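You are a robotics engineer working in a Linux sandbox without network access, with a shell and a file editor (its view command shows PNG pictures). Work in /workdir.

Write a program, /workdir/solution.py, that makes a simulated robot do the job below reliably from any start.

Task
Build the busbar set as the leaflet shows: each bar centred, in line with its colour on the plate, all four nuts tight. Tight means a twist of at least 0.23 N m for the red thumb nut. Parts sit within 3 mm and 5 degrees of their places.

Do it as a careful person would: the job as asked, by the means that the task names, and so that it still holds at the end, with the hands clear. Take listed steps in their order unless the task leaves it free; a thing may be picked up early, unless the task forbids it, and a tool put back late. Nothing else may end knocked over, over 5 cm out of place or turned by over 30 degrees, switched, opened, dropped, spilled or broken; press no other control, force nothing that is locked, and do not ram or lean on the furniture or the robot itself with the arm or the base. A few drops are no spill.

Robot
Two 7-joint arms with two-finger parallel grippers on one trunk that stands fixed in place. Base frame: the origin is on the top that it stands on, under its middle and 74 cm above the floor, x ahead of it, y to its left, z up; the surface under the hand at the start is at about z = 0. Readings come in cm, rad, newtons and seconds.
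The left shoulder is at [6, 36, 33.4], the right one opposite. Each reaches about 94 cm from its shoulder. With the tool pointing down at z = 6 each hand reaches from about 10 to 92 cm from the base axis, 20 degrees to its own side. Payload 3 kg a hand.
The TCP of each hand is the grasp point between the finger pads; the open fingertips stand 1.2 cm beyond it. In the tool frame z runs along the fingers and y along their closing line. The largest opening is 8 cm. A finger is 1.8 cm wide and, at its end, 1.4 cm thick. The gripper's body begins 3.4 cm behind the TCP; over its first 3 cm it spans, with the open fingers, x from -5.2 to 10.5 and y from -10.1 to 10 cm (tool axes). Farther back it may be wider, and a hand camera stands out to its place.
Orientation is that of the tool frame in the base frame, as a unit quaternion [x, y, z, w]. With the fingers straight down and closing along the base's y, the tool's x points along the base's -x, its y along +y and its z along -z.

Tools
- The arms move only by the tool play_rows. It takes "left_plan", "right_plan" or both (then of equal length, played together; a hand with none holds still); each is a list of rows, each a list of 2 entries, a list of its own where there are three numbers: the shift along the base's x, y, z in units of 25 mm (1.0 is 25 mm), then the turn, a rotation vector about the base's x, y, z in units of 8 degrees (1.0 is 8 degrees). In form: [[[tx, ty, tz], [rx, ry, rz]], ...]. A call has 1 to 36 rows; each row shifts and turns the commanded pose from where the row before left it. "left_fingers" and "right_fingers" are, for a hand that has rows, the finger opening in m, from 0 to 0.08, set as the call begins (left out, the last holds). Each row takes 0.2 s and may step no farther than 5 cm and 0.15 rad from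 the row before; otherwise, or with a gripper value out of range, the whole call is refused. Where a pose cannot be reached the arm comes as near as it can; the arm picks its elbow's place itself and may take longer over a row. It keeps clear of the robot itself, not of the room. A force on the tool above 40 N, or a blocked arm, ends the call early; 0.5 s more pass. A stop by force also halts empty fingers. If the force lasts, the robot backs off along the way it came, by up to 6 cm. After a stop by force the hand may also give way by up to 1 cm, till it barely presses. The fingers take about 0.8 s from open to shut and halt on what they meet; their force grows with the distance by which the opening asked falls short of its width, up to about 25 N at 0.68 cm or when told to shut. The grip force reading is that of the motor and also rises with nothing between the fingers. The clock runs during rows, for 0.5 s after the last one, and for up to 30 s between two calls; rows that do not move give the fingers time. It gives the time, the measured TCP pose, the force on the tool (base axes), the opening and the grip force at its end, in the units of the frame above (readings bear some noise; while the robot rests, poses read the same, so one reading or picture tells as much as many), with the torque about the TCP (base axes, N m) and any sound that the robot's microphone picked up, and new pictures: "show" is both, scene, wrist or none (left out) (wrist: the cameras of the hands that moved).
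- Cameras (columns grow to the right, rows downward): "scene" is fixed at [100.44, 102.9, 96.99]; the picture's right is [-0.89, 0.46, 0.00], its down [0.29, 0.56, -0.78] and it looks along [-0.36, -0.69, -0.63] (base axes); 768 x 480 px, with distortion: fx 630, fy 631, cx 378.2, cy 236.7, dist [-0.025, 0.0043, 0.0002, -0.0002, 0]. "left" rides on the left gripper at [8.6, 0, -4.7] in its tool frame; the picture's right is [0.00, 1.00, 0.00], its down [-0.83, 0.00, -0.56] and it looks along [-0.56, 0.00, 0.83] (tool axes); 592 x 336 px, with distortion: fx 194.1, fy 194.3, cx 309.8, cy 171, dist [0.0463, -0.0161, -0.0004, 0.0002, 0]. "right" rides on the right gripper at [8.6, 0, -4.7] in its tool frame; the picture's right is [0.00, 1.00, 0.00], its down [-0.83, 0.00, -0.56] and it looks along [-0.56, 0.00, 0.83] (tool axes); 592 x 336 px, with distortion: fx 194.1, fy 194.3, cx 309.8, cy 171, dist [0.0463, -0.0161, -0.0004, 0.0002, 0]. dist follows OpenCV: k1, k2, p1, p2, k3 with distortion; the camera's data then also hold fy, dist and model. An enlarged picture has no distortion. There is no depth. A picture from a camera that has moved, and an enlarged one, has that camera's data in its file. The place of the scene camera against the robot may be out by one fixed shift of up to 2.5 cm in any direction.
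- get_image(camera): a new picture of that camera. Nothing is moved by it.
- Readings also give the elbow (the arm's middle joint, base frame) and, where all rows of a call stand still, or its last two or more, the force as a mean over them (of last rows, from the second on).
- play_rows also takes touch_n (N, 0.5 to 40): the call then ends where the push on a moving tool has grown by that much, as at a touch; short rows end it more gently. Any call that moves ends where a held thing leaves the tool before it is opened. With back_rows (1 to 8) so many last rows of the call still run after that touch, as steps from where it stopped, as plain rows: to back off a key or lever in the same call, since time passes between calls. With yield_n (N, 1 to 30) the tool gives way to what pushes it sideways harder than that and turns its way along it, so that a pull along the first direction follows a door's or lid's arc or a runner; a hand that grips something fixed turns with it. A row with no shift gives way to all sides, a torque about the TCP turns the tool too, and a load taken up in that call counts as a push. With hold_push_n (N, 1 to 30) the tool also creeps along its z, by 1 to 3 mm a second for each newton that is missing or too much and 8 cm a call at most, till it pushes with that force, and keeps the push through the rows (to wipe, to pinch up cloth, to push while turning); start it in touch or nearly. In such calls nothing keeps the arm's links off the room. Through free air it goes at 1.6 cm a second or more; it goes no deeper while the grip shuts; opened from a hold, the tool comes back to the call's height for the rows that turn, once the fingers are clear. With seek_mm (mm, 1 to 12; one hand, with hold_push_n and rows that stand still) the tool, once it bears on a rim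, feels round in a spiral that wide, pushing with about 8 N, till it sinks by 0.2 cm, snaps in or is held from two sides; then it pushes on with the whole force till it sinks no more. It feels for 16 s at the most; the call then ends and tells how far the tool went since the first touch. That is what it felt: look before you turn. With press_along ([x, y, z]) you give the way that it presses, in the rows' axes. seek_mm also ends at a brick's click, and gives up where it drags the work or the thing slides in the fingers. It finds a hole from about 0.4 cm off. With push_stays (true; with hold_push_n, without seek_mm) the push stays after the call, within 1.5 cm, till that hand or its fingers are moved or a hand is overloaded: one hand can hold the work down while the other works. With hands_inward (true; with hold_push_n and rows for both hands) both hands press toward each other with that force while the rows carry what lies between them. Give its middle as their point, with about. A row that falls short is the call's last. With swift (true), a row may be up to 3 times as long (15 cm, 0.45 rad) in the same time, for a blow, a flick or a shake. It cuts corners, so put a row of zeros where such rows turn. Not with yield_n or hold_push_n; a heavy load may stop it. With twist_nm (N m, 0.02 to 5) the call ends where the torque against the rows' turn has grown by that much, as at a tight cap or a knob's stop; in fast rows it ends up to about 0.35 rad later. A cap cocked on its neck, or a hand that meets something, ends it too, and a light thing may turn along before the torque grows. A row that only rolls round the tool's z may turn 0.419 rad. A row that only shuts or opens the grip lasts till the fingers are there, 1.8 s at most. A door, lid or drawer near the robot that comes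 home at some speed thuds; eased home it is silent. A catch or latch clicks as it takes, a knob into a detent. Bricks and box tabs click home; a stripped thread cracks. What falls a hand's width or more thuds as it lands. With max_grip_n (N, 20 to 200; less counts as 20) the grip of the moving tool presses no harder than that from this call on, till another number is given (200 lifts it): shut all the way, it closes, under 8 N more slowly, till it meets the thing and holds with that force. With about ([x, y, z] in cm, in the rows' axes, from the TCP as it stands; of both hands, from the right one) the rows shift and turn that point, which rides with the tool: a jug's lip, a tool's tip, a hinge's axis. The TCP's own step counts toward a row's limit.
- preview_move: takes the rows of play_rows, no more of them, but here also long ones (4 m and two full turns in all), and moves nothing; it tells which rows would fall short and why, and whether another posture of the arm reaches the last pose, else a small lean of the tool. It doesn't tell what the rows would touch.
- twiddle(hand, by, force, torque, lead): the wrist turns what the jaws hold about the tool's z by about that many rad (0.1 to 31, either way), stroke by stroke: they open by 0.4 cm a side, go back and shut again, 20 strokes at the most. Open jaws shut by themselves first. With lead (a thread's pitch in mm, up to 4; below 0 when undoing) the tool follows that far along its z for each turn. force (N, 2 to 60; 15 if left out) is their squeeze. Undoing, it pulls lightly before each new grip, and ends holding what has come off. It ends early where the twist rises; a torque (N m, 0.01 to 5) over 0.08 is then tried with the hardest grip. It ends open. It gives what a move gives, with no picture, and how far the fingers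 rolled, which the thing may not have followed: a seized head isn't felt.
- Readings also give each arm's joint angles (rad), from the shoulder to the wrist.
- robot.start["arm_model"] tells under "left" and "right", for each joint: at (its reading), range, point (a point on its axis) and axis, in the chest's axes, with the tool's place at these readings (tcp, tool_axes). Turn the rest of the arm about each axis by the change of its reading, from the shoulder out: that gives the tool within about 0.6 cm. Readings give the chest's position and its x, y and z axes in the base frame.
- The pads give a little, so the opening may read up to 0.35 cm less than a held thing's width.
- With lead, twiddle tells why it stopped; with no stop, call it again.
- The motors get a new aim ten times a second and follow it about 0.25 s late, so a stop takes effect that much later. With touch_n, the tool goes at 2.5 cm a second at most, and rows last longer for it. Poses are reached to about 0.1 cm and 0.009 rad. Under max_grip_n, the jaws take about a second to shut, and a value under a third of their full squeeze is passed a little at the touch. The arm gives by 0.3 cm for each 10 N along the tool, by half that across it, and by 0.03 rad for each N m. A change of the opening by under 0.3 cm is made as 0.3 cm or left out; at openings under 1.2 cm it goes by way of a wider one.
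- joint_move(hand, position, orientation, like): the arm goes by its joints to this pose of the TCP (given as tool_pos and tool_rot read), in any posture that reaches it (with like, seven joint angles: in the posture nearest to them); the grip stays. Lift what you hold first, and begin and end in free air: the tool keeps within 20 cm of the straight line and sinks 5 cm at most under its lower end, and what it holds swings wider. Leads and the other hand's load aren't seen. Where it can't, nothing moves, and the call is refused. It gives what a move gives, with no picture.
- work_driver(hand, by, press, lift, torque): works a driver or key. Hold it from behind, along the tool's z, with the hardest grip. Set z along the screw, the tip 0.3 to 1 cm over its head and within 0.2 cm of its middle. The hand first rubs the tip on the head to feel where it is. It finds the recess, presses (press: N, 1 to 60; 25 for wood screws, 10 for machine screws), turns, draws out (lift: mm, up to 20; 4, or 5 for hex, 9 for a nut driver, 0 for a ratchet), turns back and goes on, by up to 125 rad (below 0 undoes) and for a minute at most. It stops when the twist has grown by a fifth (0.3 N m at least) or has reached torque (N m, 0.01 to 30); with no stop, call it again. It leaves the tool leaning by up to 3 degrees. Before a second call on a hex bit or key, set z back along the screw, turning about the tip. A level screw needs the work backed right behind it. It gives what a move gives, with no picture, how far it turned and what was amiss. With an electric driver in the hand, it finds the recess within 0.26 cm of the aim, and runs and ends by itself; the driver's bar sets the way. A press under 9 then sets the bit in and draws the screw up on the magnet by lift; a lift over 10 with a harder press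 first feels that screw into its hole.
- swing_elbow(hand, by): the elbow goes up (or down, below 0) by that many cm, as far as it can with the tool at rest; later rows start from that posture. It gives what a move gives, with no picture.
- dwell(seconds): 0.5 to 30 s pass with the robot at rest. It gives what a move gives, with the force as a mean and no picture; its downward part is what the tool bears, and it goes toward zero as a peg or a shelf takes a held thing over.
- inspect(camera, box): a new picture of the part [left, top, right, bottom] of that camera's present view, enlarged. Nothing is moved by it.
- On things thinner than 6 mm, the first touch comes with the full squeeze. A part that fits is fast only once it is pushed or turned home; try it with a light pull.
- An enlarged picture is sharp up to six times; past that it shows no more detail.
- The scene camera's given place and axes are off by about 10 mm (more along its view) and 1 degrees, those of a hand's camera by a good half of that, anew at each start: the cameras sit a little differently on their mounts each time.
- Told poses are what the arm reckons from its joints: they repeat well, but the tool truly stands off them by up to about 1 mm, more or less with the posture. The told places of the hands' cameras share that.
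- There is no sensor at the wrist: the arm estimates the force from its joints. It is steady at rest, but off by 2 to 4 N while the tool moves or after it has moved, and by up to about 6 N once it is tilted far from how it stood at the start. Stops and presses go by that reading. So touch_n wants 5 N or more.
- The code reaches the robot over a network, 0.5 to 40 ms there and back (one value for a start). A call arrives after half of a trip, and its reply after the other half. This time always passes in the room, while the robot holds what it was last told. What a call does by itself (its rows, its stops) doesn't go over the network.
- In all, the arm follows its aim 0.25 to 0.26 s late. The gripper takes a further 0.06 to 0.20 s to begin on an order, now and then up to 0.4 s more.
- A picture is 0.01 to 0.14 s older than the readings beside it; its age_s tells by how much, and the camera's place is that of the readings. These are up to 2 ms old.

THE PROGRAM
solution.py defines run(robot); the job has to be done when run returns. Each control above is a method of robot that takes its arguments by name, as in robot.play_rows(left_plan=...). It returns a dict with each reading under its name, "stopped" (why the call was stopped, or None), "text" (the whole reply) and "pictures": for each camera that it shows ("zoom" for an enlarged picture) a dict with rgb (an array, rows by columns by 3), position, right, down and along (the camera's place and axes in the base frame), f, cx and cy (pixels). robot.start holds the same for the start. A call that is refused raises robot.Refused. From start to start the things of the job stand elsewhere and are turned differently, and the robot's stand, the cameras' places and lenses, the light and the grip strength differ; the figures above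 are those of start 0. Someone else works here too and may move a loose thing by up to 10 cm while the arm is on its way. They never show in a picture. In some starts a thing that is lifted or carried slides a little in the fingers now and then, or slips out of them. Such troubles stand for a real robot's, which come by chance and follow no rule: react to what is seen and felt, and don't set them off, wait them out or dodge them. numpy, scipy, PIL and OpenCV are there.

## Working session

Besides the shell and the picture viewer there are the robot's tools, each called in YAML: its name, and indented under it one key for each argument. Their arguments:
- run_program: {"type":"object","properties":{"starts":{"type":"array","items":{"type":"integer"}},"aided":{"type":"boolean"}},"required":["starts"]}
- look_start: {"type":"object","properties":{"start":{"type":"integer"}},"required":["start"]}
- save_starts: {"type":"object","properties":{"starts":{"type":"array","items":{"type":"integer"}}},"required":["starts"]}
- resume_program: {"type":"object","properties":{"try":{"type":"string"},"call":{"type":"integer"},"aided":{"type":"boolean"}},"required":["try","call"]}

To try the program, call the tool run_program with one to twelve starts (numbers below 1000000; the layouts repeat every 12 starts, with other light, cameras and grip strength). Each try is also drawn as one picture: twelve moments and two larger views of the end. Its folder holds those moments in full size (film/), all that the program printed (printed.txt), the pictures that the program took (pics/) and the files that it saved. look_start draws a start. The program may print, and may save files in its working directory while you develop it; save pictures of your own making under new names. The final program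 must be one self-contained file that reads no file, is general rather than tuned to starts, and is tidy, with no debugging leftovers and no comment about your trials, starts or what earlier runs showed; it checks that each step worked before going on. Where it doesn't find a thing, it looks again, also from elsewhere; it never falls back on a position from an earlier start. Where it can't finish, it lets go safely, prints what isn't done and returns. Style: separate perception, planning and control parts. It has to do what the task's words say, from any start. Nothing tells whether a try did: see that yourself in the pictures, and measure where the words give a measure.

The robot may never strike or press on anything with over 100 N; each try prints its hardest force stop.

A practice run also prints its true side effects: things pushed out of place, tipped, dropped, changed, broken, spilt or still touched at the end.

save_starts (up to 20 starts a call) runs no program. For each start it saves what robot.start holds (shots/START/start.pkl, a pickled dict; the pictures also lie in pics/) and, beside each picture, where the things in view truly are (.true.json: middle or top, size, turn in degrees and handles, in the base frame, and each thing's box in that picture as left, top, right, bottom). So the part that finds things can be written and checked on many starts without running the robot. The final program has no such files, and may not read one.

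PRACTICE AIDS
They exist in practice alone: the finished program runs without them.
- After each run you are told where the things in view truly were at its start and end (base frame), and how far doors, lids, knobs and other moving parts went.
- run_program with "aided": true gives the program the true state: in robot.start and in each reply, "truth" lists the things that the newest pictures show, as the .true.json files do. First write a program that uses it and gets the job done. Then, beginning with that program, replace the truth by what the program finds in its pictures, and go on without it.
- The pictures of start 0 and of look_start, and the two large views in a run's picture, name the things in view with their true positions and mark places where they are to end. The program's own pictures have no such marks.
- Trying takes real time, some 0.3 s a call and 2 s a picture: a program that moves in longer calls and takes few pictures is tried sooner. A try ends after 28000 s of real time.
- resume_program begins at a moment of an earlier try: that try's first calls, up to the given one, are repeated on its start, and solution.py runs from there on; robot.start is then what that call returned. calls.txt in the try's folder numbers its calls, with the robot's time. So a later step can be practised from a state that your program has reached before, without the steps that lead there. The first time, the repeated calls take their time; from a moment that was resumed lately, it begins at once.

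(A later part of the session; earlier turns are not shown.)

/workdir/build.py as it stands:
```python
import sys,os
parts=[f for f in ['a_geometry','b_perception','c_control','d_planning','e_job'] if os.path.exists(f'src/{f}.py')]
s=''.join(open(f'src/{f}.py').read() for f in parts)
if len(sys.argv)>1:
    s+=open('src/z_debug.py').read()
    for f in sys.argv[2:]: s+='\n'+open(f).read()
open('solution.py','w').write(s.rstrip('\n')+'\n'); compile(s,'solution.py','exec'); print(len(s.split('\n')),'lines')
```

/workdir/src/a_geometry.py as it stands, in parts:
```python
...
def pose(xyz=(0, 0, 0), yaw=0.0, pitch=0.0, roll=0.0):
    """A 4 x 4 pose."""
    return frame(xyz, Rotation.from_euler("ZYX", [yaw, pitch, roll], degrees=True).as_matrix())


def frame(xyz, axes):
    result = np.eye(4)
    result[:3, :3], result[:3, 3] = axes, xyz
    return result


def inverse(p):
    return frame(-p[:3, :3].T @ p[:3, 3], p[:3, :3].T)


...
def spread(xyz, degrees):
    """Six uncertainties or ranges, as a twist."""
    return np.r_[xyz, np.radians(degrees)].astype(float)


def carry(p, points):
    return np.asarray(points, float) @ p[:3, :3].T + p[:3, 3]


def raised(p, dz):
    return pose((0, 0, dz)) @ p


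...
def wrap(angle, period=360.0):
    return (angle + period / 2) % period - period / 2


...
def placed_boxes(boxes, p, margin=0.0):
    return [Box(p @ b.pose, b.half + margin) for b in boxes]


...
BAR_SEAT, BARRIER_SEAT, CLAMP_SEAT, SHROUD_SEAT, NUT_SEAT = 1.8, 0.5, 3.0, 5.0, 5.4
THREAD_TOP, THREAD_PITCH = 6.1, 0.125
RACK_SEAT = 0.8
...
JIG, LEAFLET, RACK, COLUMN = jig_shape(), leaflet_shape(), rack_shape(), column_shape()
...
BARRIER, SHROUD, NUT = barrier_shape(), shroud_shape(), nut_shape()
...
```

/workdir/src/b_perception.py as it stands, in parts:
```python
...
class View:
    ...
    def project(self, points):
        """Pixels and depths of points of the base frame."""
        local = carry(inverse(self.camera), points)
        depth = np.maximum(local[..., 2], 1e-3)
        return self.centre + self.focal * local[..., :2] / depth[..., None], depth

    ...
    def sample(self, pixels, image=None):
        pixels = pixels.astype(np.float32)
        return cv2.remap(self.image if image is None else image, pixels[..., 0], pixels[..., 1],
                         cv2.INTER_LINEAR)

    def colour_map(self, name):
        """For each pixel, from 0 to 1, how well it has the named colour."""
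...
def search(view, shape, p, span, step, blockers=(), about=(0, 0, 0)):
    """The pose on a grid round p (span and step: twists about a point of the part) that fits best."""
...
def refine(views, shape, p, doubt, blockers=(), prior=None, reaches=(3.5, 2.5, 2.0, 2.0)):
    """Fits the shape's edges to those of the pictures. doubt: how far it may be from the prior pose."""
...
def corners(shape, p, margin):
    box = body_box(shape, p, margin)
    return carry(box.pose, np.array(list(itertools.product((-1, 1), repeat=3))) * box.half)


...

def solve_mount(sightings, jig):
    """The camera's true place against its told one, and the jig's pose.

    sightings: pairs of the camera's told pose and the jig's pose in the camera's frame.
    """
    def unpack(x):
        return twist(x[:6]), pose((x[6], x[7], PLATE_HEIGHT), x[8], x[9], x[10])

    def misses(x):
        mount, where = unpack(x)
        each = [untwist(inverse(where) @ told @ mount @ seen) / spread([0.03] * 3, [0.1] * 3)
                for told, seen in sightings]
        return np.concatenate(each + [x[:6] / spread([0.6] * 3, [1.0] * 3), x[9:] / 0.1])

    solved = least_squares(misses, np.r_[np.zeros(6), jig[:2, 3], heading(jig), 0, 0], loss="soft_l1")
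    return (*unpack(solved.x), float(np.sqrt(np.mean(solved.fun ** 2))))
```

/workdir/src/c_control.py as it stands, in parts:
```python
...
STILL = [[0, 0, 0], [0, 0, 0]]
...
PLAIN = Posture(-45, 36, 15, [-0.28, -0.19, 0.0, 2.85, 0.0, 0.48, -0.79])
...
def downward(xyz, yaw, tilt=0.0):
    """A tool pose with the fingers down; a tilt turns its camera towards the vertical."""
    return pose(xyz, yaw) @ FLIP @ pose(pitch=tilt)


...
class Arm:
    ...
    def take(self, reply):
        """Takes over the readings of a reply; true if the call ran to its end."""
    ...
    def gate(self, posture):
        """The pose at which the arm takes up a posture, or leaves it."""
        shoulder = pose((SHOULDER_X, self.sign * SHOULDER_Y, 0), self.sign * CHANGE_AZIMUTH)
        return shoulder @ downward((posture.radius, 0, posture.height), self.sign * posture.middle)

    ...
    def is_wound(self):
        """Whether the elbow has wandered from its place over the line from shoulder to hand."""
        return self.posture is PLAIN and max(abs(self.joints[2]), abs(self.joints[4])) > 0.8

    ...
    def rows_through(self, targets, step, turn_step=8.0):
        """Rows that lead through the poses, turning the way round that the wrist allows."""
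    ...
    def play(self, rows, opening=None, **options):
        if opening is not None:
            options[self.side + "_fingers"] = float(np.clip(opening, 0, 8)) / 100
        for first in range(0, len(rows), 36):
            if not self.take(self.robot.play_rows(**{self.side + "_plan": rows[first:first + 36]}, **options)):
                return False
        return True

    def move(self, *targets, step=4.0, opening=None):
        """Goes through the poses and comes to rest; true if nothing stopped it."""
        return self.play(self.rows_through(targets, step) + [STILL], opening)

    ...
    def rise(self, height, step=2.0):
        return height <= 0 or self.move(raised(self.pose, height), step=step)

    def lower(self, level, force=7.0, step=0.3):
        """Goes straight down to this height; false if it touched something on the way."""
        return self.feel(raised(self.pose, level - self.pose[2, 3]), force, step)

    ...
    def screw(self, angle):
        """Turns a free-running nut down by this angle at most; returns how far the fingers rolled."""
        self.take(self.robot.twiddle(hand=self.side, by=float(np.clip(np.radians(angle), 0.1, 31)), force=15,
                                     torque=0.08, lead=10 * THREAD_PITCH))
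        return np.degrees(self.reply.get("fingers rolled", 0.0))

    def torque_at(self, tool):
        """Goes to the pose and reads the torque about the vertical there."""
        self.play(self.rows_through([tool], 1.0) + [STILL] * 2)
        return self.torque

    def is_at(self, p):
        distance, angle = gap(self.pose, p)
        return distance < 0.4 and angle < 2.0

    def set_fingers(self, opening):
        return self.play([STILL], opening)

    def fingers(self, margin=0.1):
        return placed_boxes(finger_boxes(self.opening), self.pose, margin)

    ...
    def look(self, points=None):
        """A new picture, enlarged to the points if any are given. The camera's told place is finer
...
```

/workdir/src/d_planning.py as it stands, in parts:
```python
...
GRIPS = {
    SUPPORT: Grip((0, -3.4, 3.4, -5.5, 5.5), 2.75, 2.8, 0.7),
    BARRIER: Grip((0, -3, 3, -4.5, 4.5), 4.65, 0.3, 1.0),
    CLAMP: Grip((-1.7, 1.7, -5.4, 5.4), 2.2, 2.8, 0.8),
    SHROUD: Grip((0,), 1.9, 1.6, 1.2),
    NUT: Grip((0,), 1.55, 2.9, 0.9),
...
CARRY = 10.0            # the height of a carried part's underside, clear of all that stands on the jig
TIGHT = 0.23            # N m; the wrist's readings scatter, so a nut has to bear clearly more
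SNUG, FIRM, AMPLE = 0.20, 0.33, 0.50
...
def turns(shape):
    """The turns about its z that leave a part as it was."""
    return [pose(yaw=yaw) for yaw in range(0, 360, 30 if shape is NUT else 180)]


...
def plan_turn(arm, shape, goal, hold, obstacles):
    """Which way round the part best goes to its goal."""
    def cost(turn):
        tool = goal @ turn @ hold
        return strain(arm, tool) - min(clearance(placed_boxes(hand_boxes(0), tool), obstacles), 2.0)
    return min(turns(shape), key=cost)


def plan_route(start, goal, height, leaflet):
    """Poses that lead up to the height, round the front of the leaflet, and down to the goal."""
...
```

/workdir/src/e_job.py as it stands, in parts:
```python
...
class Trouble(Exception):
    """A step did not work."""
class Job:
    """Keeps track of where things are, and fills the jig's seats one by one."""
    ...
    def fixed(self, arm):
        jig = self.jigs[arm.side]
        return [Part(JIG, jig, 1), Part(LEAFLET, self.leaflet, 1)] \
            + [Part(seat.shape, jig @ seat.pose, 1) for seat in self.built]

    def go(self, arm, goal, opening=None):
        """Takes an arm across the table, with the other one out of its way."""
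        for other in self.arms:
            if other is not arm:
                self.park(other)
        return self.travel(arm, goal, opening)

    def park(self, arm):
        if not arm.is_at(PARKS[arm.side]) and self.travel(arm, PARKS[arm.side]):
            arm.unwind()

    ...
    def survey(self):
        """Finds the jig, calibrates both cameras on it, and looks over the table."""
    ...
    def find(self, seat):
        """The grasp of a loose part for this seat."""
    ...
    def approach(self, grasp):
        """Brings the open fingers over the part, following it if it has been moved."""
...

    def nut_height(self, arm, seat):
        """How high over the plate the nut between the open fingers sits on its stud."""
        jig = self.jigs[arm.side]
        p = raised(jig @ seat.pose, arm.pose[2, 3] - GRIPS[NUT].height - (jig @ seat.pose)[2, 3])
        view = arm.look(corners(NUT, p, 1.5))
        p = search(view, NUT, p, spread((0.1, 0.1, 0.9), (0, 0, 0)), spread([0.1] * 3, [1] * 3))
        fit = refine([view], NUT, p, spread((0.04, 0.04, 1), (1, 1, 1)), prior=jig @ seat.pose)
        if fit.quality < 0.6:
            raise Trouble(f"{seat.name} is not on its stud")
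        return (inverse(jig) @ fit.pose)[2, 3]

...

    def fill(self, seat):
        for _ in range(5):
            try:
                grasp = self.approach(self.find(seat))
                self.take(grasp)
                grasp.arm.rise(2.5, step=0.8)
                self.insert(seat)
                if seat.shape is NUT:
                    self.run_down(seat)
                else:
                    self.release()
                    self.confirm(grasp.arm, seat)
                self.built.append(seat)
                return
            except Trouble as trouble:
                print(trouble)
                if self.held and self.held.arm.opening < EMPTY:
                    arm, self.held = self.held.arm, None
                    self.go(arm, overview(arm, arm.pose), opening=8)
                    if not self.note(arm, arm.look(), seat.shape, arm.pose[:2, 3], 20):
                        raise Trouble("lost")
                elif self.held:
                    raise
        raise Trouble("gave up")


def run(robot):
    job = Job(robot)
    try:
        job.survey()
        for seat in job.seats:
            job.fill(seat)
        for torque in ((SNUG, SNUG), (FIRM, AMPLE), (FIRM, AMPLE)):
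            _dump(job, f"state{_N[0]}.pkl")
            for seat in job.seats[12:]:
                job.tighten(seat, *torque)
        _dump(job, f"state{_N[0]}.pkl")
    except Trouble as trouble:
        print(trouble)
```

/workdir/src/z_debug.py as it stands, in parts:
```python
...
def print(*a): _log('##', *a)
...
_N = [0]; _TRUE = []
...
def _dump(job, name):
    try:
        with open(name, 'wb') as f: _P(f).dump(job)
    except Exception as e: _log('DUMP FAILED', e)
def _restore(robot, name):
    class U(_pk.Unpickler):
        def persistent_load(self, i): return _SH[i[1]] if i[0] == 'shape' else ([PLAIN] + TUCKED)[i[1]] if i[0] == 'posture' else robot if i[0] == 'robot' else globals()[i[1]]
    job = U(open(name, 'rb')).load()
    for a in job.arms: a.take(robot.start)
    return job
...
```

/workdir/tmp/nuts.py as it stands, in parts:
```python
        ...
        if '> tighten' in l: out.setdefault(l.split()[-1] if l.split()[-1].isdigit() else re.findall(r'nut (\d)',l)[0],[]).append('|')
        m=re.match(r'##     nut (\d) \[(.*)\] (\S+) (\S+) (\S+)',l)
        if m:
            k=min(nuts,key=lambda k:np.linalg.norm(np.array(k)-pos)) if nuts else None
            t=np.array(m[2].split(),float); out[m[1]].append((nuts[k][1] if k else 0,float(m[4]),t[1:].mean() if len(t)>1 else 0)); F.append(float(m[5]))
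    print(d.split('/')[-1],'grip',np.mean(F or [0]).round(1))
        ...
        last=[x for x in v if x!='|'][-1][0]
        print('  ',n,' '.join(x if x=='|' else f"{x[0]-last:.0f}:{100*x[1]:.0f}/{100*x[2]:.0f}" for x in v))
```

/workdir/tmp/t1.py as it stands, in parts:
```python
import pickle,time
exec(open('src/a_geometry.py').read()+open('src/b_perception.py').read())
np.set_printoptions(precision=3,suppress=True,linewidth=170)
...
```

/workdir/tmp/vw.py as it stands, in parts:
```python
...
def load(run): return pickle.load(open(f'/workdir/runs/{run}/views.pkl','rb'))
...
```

View /workdir/tmp/m.png

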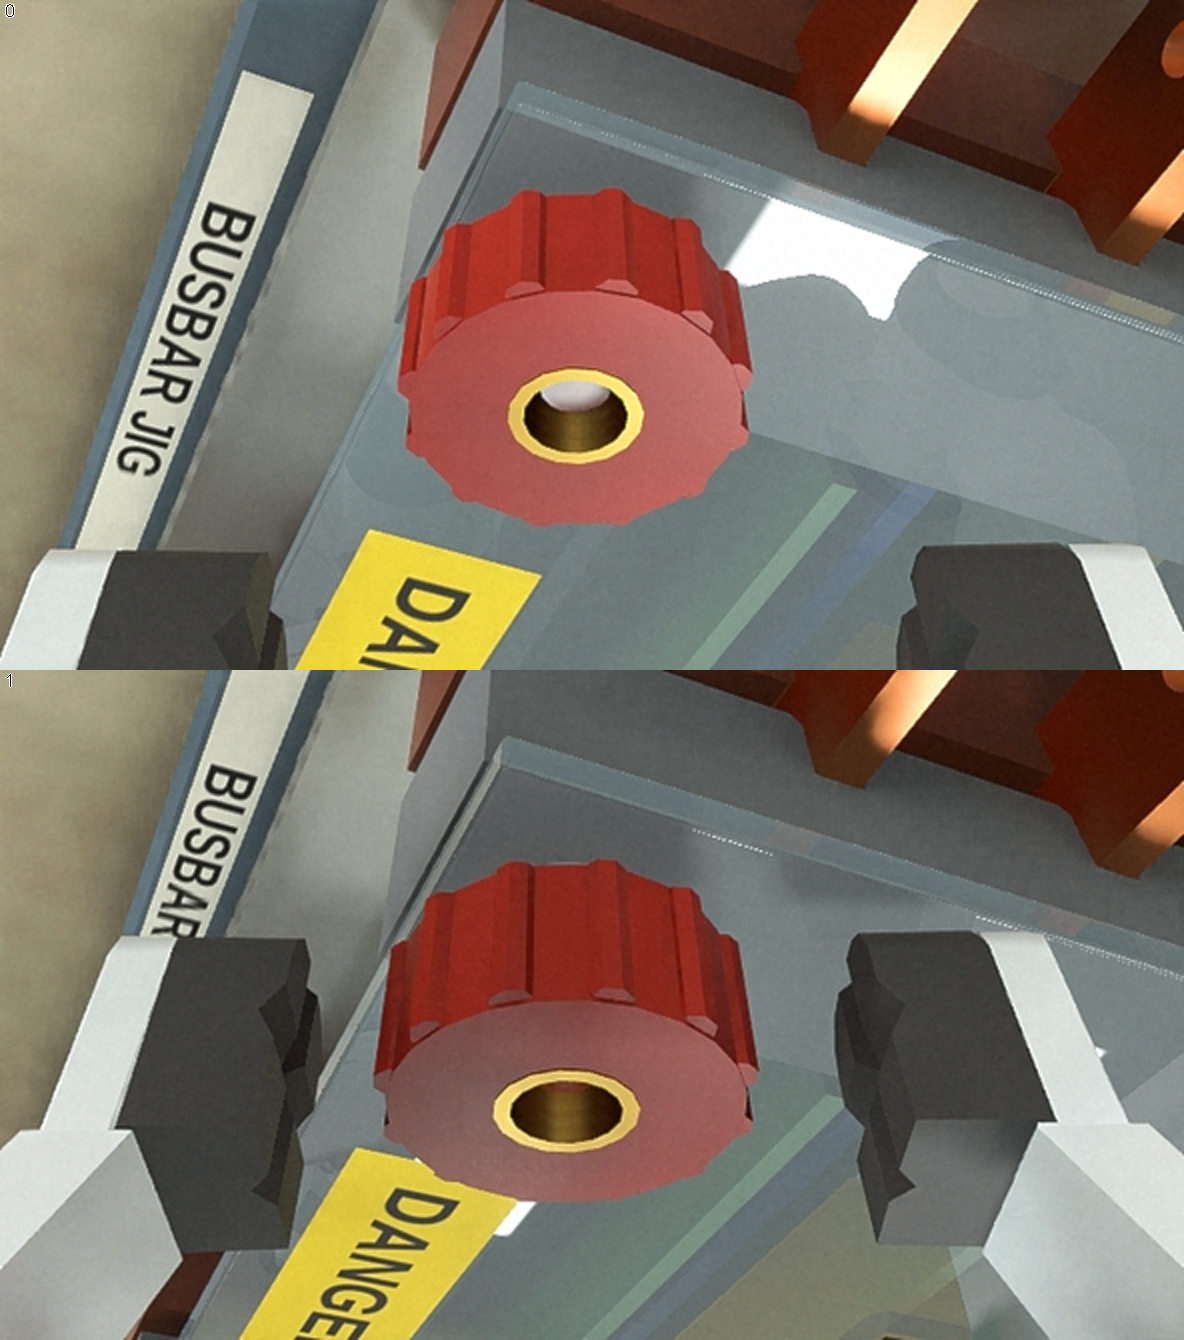

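```bash
cd /workdir
cat > exp.py <<'E'
def _main(robot):
    job=_restore(robot,'/workdir/runs/029_start17/state761.pkl')
    def nutyaw(arm):
        t=arm.reply.get('truth')
        if isinstance(t, dict): t = t.get('things') or [x for v in t.values() for x in (v['things'] if isinstance(v, dict) else v)]
        c=[x for x in t if 'nut' in x['name']]
        x=min(c,key=lambda x:np.linalg.norm(np.array(x['centre'][:2])-arm.pose[:2,3])); return x['yaw']
    def rec(arm): return f"{100*arm.torque:.0f}/{nutyaw(arm):.0f}"+('!' if arm.reply['stopped'] else '')
    for seat in (job.seats[14],job.seats[15]):
        arm=job.arms[int(seat.pose[1,3]<0)]
        goal, hold = job.jigs[arm.side] @ pose((*seat.pose[:2, 3], NUT_SEAT)), downward(GRIPS[NUT].height * Z, 0)
        tool = goal @ plan_turn(arm, NUT, goal, hold, []) @ pose(yaw=54) @ hold
        job.go(arm, raised(tool, 3), opening=4.5); arm.lower(tool[2, 3], step=0.5); arm.look(corners(NUT,goal,0.3))
        def roll(deg,n): arm.play([[[0,0,0],[0,0,-deg/8/n]]]*n+[STILL]*2,about=((goal[:3,3]-arm.pose[:3,3])*(1,1,0)).tolist()); return f"{nutyaw(arm):.0f}"
        def st(): return f"[w{arm.opening:.2f} x{(inverse(arm.pose)@goal)[0,3]:.2f} F{np.round(arm.force@arm.pose[:3,:3])}]"
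        for d in (0,0,0.6,-0.6,1.0,1.2,1.4,1.4,1.55):
            arm.move(tool); arm.set_fingers(0)
            arm.play([[(-tool[:3,0]*d/2.5/6).tolist(),[0,0,0]]]*6+[STILL]*2)
            print(d,f"{nutyaw(arm):.0f}",st(),*[roll(18,5) for _ in range(2)],st(),*[roll(18,5) for _ in range(3)],st(),arm.reply['stopped'] or ''); arm.set_fingers(4.5)
            arm.move(frame(tool[:3,3],arm.pose[:3,:3]))
        arm.rise(3)
    print('end')
E
python3 build.py debug exp.py
```

```text
1511 lines
```

resume_program:
  try: "029_start17"
  call: 761
  aided: true

```text
start 17: the program ran to its end; ended at 2015 s after 192 calls; force stops 2, the hardest at 49 N; side effects: none; picture: runs/031_start17/film.png
truly, at the start (base frame, cm): brown support middle [65.7, -2.9, 1.3], turned 170.0 degrees; grey clamp middle [42.5, 27.4, 1.0], turned 176.0 degrees; brown support middle [59.2, -2.1, 1.3], turned -177.0 degrees; grey clamp middle [36.0, 31.4, 1.0], turned -177.0 degrees; red busbar middle [50.5, -41.5, 1.8], turned 84.0 degrees; yellow busbar middle [58.9, -42.3, 1.8], turned 84.0 degrees; blue busbar middle [46.3, -41.0, 1.8], turned 84.0 degrees; black busbar middle [54.7, -41.9, 1.8], turned 84.0 degrees; phase barrier middle [42.2, -40.6, 3.1], turned 84.0 degrees; phase barrier middle [38.0, -40.2, 3.1], turned 84.0 degrees; phase barrier middle [33.8, -39.8, 3.1], turned 84.0 degrees; clear shroud middle [55.6, 28.2, 1.2], turned 91.0 degrees; red thumb nut middle [66.1, -20.8, 0.8], turned 111.0 degrees; red thumb nut middle [58.5, -24.0, 0.8], turned 80.0 degrees; red thumb nut middle [67.5, 14.2, 0.8], turned 85.0 degrees; red thumb nut middle [65.9, 9.3, 0.8], turned 91.0 degrees
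truly, at the end (base frame, cm): brown support middle [44.6, -11.9, 2.6], turned 90.0 degrees; grey clamp middle [44.4, 5.2, 5.3], turned 91.0 degrees; brown support middle [44.3, 5.0, 2.6], turned -89.0 degrees; grey clamp middle [44.6, -11.8, 5.3], turned -89.0 degrees; red busbar middle [39.4, -3.5, 4.1], turned 91.0 degrees; yellow busbar middle [42.8, -3.4, 4.1], turned 91.0 degrees; blue busbar middle [46.2, -3.3, 4.1], turned 91.0 degrees; black busbar middle [49.6, -3.3, 4.1], turned 91.0 degrees; phase barrier middle [41.1, -3.5, 4.0], turned 91.0 degrees; phase barrier middle [47.9, -3.4, 4.0], turned 91.0 degrees; phase barrier middle [44.5, -3.4, 4.0], turned -89.0 degrees; clear shroud middle [44.5, -3.4, 7.5], turned 91.0 degrees; red thumb nut middle [52.1, -11.8, 7.5], turned 7.0 degrees; red thumb nut middle [37.1, -12.0, 7.5], turned 178.0 degrees; red thumb nut middle [36.9, 5.0, 7.5], turned 21.0 degrees; red thumb nut middle [51.9, 5.2, 7.4], turned -54.0 degrees
## end
 real 733
```

```bash
cd /workdir && grep -E '^##|REFUSED|Error' runs/031_start17/log.txt | sed -E 's/\. +/ /g; s/\[ +/[/g; s/\.\]/]/g' | cut -c1-220
```

```text
## 0 41 [w2.87 x0.02 F[-2 -1 -3]] 23 12 [w2.93 x-0.08 F[-1 1 -3]] 11 11 10 [w2.87 x0.01 F[-0 5 -2]] 
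## 0 10 [w2.87 x-0.02 F[0 -4 -2]] 10 9 [w2.90 x-0.04 F[0 -3 -2]] 9 8 8 [w2.87 x-0.02 F[-0 2 -2]] 
## 0.6 8 [w2.87 x-0.01 F[11 -1 -2]] 8 8 [w2.87 x0.58 F[-1 -5 -3]] 7 7 7 [w2.87 x0.35 F[-1 2 -4]] 
## -0.6 7 [w2.87 x-0.02 F[-12 -4 0]] 7 7 [w2.84 x-0.57 F[-1 5 -4]] 6 5 5 [w2.84 x-0.94 F[14 1 -11]] 
## 1.0 5 [w2.87 x0.21 F[16 -1 -1]] 5 5 [w2.84 x0.92 F[-6 -8 -3]] 5 4 3 [w2.20 x1.90 F[-36 6 4]] 
## 1.2 4 [w2.87 x0.47 F[17 -0 -3]] 4 4 [w2.67 x1.48 F[-11 -7 -2]] 4 4 4 [w0.00 x2.51 F[-6 10 -2]] 
## 1.4 4 [w2.84 x0.73 F[16 -2 -4]] 4 4 [w2.32 x1.78 F[-14 -8 -1]] 5 5 5 [w0.00 x2.48 F[-2 1 -2]] 
## 1.4 5 [w2.84 x0.70 F[16 -4 -2]] 5 5 [w2.29 x1.80 F[-15 -9 -0]] 5 5 5 [w0.00 x2.47 F[1 3 -1]] 
## 1.55 6 [w2.84 x0.82 F[16 -2 -2]] 6 7 [w0.00 x2.42 F[-3 -0 -2]] 7 7 7 [w0.00 x2.46 F[-1 2 -1]] 
## 0 32 [w2.90 x0.03 F[1 -0 -1]] 31 31 [w2.87 x-0.04 F[3 3 -0]] 30 30 29 [w2.93 x0.06 F[0 -2 -3]] 
## 0 29 [w2.93 x0.01 F[0 2 -0]] 29 28 [w2.90 x0.03 F[2 0 -1]] 28 28 27 [w2.93 x0.09 F[4 -2 -3]] 
## 0.6 27 [w2.93 x0.09 F[15 4 -6]] 27 26 [w2.93 x0.67 F[1 -5 -0]] 25 25 24 [w2.90 x0.83 F[-7 4 -0]] 
## -0.6 24 [w2.93 x-0.10 F[-12 0 -1]] 24 23 [w2.87 x-1.00 F[15 2 -6]] 23 22 21 [w2.93 x-0.79 F[8 -9 0]] 
## 1.0 21 [w2.93 x0.52 F[15 0 -2]] 21 21 [w2.70 x1.29 F[-10 -4 0]] 21 21 21 [w0.00 x2.35 F[-2 -1 -1]] stopped in row 3 (left hand): the force on the tool passed its limit at 49 N (the readings are from after the stop); t
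## 1.2 21 [w2.93 x0.69 F[17 -2 -3]] 21 21 [w2.58 x1.52 F[-11 -3 -0]] 21 20 20 [w0.00 x2.37 F[-2 0 -1]] 
## 1.4 20 [w2.73 x1.28 F[4 3 -0]] 20 20 [w0.00 x2.41 F[-0 -0 -1]] 20 20 20 [w0.00 x2.40 F[0 0 -1]] 
## 1.4 20 [w2.67 x1.36 F[4 1 -2]] 21 21 [w0.00 x2.41 F[-2 -1 0]] 21 21 21 [w0.00 x2.39 F[-2 1 -1]] 
## 1.55 21 [w2.64 x1.45 F[5 -2 0]] 21 21 [w0.00 x2.41 F[-1 1 -3]] 21 21 21 [w0.00 x2.38 F[-1 1 -0]] 
## end
```

```bash
cd /workdir
python3 - <<'E'
s=open('src/b_perception.py').read()
s=s.replace('''def solve_mount(''','''def rib_angle(view, nut):
    """How far a nut's ribs are turned against the x axis of its pose, within the pitch of the ribs."""
    angles, radii = np.meshgrid(np.radians(np.arange(0, 360, 1.5)), np.linspace(1.3, 1.62, 12))
    rim = np.dstack([radii * np.cos(angles), radii * np.sin(angles), np.full(radii.shape, NUT.size[2])])
    reach = view.sample(view.project(carry(nut, rim))[0], view.colour_map("red"))
    return np.degrees(np.angle((reach * np.exp(1j * RIBS * angles)).sum())) / RIBS


def solve_mount(''')
open('src/b_perception.py','w').write(s)
s=open('src/a_geometry.py').read()
s=s.replace("THREAD_TOP, THREAD_PITCH = 6.1, 0.125","THREAD_TOP, THREAD_PITCH, RIBS = 6.1, 0.125, 12")
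open('src/a_geometry.py','w').write(s)
s=open('src/c_control.py').read()
a=s.index('    def torque_at'); b=s.index('    def is_at')
s=s[:a]+'''    def roll(self, angle):
        """Turns the hand clockwise about the vertical; returns the torque against that."""
        count = int(np.ceil(abs(angle) / 8))
        self.play([[[0, 0, 0], [0, 0, -angle / 8 / count]]] * count)
        return self.torque

'''+s[b:]
open('src/c_control.py','w').write(s)
s=open('src/d_planning.py').read()
a=s.index('TIGHT = 0.23'); b=s.index('SWEEP = ')
s=s[:a]+'''SNUG, TIGHT, AMPLE = 0.2, 0.23, 0.55        # torques on a nut, N m
STROKE = 105.0          # how far the hand turns a nut in one grip: a nut that follows ends half a rib off
'''+s[b:]
s=s.replace("30 if shape is NUT else 180","360 // RIBS if shape is NUT else 180")
open('src/d_planning.py','w').write(s)
s=open('src/e_job.py').read()
a=s.index('    def nut_height'); b=s.index('    def fill')
s=s[:a]+'''    def sight_nut(self, arm, seat):
        """The nut between the open fingers: its height over the plate, and the angle of its ribs."""
        jig = self.jigs[arm.side]
        p = raised(jig @ seat.pose, arm.pose[2, 3] - GRIPS[NUT].height - (jig @ seat.pose)[2, 3])
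        view = arm.look(corners(NUT, p, 1.5))
        p = search(view, NUT, p, spread((0.1, 0.1, 0.9), (0, 0, 0)), spread([0.1] * 3, [1] * 3))
        fit = refine([view], NUT, p, spread((0.04, 0.04, 1), (1, 1, 0.01)), prior=jig @ seat.pose)
        if fit.quality < 0.5:
            raise Trouble(f"{seat.name} is not on its stud")
        return (inverse(jig) @ fit.pose)[2, 3], rib_angle(view, fit.pose)

    def run_down(self, seat):
        """Screws the held nut down to just above the shroud: one that bears alone would tilt its clamp."""
        arm, self.held = self.held.arm, None
        start = self.sight_nut(arm, seat)[0]
        left = (THREAD_TOP - NUT_SEAT - 0.1) / THREAD_PITCH * 360
        for _ in range(6):
            left -= arm.screw(left)
            if left < 60:
                break
        print("run down", start, self.sight_nut(arm, seat)[0], left)
        arm.rise(3)
        if arm.is_wound():
            self.park(arm)

    def tighten(self, seat, limit):
        """Turns a nut stroke by stroke, up to the limit or till it is tight and stands against the
        fingers. Returns the torque that it bore last, and whether it has turned."""
        arm = self.arms[int(seat.pose[1, 3] < 0)]
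        goal, hold = self.jigs[arm.side] @ pose((*seat.pose[:2, 3], NUT_SEAT)), downward(GRIPS[NUT].height * Z, 0)
        tool = goal @ plan_turn(arm, NUT, goal, hold, []) @ pose(yaw=-STROKE / 2) @ hold
        self.go(arm, raised(tool, 2), opening=4.5)
        arm.lower(tool[2, 3], step=0.5)
        angle, idle, turned = self.sight_nut(arm, seat)[1], [], []
        for _ in range(10):
            idle += [arm.roll(-STROKE / 7) for _ in range(7)]
            arm.set_fingers(0)
            torques, bore = [0.0, 0.0], 0.0
            while len(torques) < 16 and bore < limit:
                torques.append(arm.roll(STROKE / 14) - np.mean(idle))
                bore = np.mean(sorted(torques)[-3:])
            grip = arm.reply[arm.side + "_finger_force"]
            arm.set_fingers(4.5)
            arm.move(tool)
            before, angle = angle, self.sight_nut(arm, seat)[1]
            turned.append(abs(wrap(before - angle - 3, 360 / RIBS)) > 6)
            print("   ", seat.name, np.round(torques[2:], 2), round(np.mean(idle), 2), round(bore, 2), grip, round((before - angle + 3) % 30 - 3, 1), np.round(idle[-7:], 2))
            if bore > limit or (bore > TIGHT and not turned[-1]):
                break
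        arm.rise(3)
        return bore, any(turned)

    def tighten_all(self):
        """Snugs the nuts crosswise, then goes round till none of them turns any more."""
        nuts = [seat for seat in self.built if seat.shape is NUT]
        for seat in nuts:
            self.tighten(seat, SNUG)
        for _ in range(5):
            torques, turned = zip(*[self.tighten(seat, AMPLE) for seat in nuts])
            if not any(turned):
                break
        return torques

'''+s[b:]
a=s.index('        for torque in ((SNUG'); b=s.index('    except Trouble as trouble:\n        print(trouble)\n',a)
s=s[:a]+'''        _dump(job, f"state{_N[0]}.pkl")
        print(job.tighten_all())
'''+s[b:]
open('src/e_job.py','w').write(s)
s=open('tmp/nuts.py').read()
s=s.replace(r"\[(.*)\] (\S+) (\S+) (\S+)'",r"\[(.*?)\] (\S+) (\S+) (\S+) (\S+)'").replace("if len(t)>1 else 0))","if len(t)>1 else 0,float(m[6])))").replace('/{100*x[2]:.0f}"','/{100*x[2]:.0f}({x[3]:.0f})"')
open('tmp/nuts.py','w').write(s)
E
cat > exp.py <<'E'
def _main(robot):
    job=_restore(robot,'/workdir/runs/029_start17/state761.pkl')
    print(job.tighten_all())
E
python3 build.py debug exp.py
```

```text
1508 lines
```

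resume_program:
  try: "029_start17"
  call: 761
  aided: true

```text
start 17: the program ran to its end; ended at 2050 s after 391 calls; force stops 0; side effects: none; picture: runs/032_start17/film.png
truly, at the start (base frame, cm): brown support middle [65.7, -2.9, 1.3], turned 170.0 degrees; grey clamp middle [42.5, 27.4, 1.0], turned 176.0 degrees; brown support middle [59.2, -2.1, 1.3], turned -177.0 degrees; grey clamp middle [36.0, 31.4, 1.0], turned -177.0 degrees; red busbar middle [50.5, -41.5, 1.8], turned 84.0 degrees; yellow busbar middle [58.9, -42.3, 1.8], turned 84.0 degrees; blue busbar middle [46.3, -41.0, 1.8], turned 84.0 degrees; black busbar middle [54.7, -41.9, 1.8], turned 84.0 degrees; phase barrier middle [42.2, -40.6, 3.1], turned 84.0 degrees; phase barrier middle [38.0, -40.2, 3.1], turned 84.0 degrees; phase barrier middle [33.8, -39.8, 3.1], turned 84.0 degrees; clear shroud middle [55.6, 28.2, 1.2], turned 91.0 degrees; red thumb nut middle [66.1, -20.8, 0.8], turned 111.0 degrees; red thumb nut middle [58.5, -24.0, 0.8], turned 80.0 degrees; red thumb nut middle [67.5, 14.2, 0.8], turned 85.0 degrees; red thumb nut middle [65.9, 9.3, 0.8], turned 91.0 degrees
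truly, at the end (base frame, cm): brown support middle [44.6, -11.9, 2.6], turned 90.0 degrees; grey clamp middle [44.3, 5.2, 5.3], turned 91.0 degrees; brown support middle [44.4, 5.0, 2.6], turned -89.0 degrees; grey clamp middle [44.6, -11.8, 5.3], turned -89.0 degrees; red busbar middle [39.4, -3.5, 4.1], turned 91.0 degrees; yellow busbar middle [42.8, -3.4, 4.1], turned 91.0 degrees; blue busbar middle [46.2, -3.3, 4.1], turned 91.0 degrees; black busbar middle [49.6, -3.3, 4.1], turned 91.0 degrees; phase barrier middle [41.1, -3.5, 4.0], turned 91.0 degrees; phase barrier middle [47.9, -3.4, 4.0], turned 91.0 degrees; phase barrier middle [44.5, -3.4, 4.0], turned -89.0 degrees; clear shroud middle [44.5, -3.4, 7.5], turned 91.0 degrees; red thumb nut middle [52.1, -11.8, 7.5], turned -2.0 degrees; red thumb nut middle [37.1, -12.0, 7.5], turned 108.0 degrees; red thumb nut middle [36.9, 5.0, 7.5], turned -3.0 degrees; red thumb nut middle [51.9, 5.2, 7.4], turned -56.0 degrees
## (np.float64(0.4257142857142857), np.float64(0.2871428571428571), np.float64(0.44142857142857145), np.float64(0.25047619047619046))
 real 562
```

```bash
cd /workdir && python3 tmp/nuts.py 032; grep -E '^##|REFUSED|Error' runs/032_start17/log.txt | sed -E 's/ +/ /g; s/0\././g' | tail -9 | cut -c1-200
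```

```text
032_start17 grip 23.8
   1 | -1:21/24(1) | -1:32/12(0) | 0:43/21(1)
   2 | -50:23/23(20) | -10:33/21(10) -8:33/15(2) | 0:29/14(8)
   3 | -21:24/23(21) | -3:35/21(19) -1:38/19(3) | 0:44/20(1)
   4 | -27:27/39(6) | -5:46/28(25) -2:25/14(1) | 0:25/5(2)
## nut 3 [ .26 .04 .25 .33 .3 .34 .22 .17 .36 .26 -.01 .21 .31 -.03] .17 .35 23.4 18.9 [.24 .29 .25 .11 .07 .06 .14]
## nut 3 [ .42 .3 .2 .11 -.04 .32 .16 .19 -.03 .37 .12 .25 .2 .33] .17 .38 23.8 2.6 [.17 .13 .17 .1 .32 .16 .14]
## nut 4 [.06 .27 .39 .5 .49 .38 .21 .06 .34 .26 .13 .08 .28 .31] -.19 .46 23.9 25.3 [-.22 -.05 -.32 -.15 -.09 -.24 -.24]
## nut 4 [-.03 .22 .1 -.01 .18 .16 .22 .16 -.06 .32 .18 . .06 .24] -.14 .25 23.8 .8 [-.26 -.04 .05 -.06 -.12 -.03 -.26]
## nut 1 [.32 .18 .11 .02 .43 .27 .12 .11 .49 .37 .22 .06 .17 .2 ] -.13 .43 24.3 1.0 [-.02 -.06 -.28 -.25 -.09 -.11 -.07]
## nut 2 [ .12 .26 .33 .14 .16 .07 .15 .19 .05 .07 .17 .28 .03 -.05] .24 .29 23.8 8.2 [.35 .2 .24 .21 .26 .3 .14]
## nut 3 [-.04 .25 .46 .28 .02 .37 .27 -.06 -.01 .31 .23 .01 . .49] .19 .44 24.2 1.3 [.22 .09 .13 .32 .12 .22 .22]
## nut 4 [ .01 .05 .08 -.04 -.15 .26 .18 .12 -.18 .27 -.02 -.02 -.15 .23] -.09 .25 24.2 1.5 [ .03 -.13 .1 -.05 -.13 -.11 -.32]
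## (np.float64(.4257142857142857), np.float64(.2871428571428571), np.float64(.44142857142857145), np.float64(.25047619047619046))
```

```bash
cd /workdir
python3 - <<'E'
s=open('src/d_planning.py').read()
s+='''

def plan_views(arm, point):
    """Poses from which the hand's camera sees a place from three sides."""
    views = [downward((np.clip(point[0] + x, 44, 70), np.clip(point[1] + arm.sign * y, -58, 58), 19), arm.sign * yaw, 20)
             for x, y, yaw in ((1, 9, 0), (1, -9, 0), (9, -6, -90))]
    return views
'''
open('src/d_planning.py','w').write(s)
E
cat > exp_drop.py <<'E'
def _main(robot):
    job=Job(robot); job.survey()
    rng=np.random.default_rng(int(abs(robot.start['left_tool_pos'][0])*1000))
    cases=[]; mode=int(rng.integers(3)); print('mode',mode)
    def truth(arm):
        t=arm.reply.get('truth')
        if isinstance(t, dict): t = t.get('things') or [x for v in t.values() for x in (v['things'] if isinstance(v, dict) else v)]
        return [(x['name'],x.get('centre'),x.get('yaw'),x.get('tilt')) for x in t]
    drops={0:[0,1,2,6,9,10,11,12,13,14,15],1:[2,4,6,8,9,10,12,13],2:[5,6,7,9,10,11,12,13]}[mode]
    builds={0:[],1:[0,1],2:[0,1,2,3,4]}[mode]
    for k,seat in enumerate(job.seats):
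        try:
            if k in builds: job.fill(seat)
            if k not in drops: continue
            g=job.approach(job.find(seat)); job.take(g); arm=g.arm; arm.rise(2.5,step=.8); before=truth(arm)
            jig=job.jigs[arm.side]; place=seat.pose@plan_turn(arm,seat.shape,jig@seat.pose,job.held.hold,placed_boxes(LEAFLET.bulk,job.leaflet))
            goal=raised(jig@place,CARRY-(jig@place)[2,3])@job.held.hold
            if arm.posture is not PLAIN: goal=arm.gate(arm.posture)
            rows=arm.rows_through(plan_route(arm.pose,goal,goal[2,3],job.leaflet if arm.posture is PLAIN else None),4.0)
            n=int(rng.integers(1,len(rows)+1)); arm.play(rows[:n]); arm.play((rows[n:]+[STILL]*3)[:3],arm.opening+0.6); job.held=None
            at=arm.pose.copy(); arm.play([STILL]*5); ids=[]
            for p in plan_views(arm,at[:3,3]): job.go(arm,p,opening=8); ids.append(arm.look().n)
            cases.append(dict(shape=seat.shape.name,at=at,views=ids,truth=truth(arm),before=before,known=[(p.shape.name,p.pose) for p in job.fixed(arm)+job.rack+job.loose]))
            print(seat.name,n,len(rows),at[:3,3],[x for x in cases[-1]['truth'] if x not in before]); _pk.dump(cases,open('cases.pkl','wb'))
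        except Trouble as t:
            print(seat.name,t)
            if job.held: job.held.arm.set_fingers(4); job.held=None
    print('end')
E
python3 build.py debug exp_drop.py; python3 - <<'E'
import pickle,numpy as np
print([(s,int(np.random.default_rng(int(abs(pickle.load(open(f'/workdir/shots/{s}/start.pkl','rb'))['left_tool_pos'][0])*1000)).integers(3))) for s in range(24)])
E
```

```text
1540 lines
[(0, 0), (1, 0), (2, 1), (3, 1), (4, 0), (5, 2), (6, 2), (7, 2), (8, 2), (9, 2), (10, 1), (11, 0), (12, 1), (13, 2), (14, 1), (15, 2), (16, 2), (17, 0), (18, 2), (19, 2), (20, 1), (21, 0), (22, 1), (23, 2)]
```

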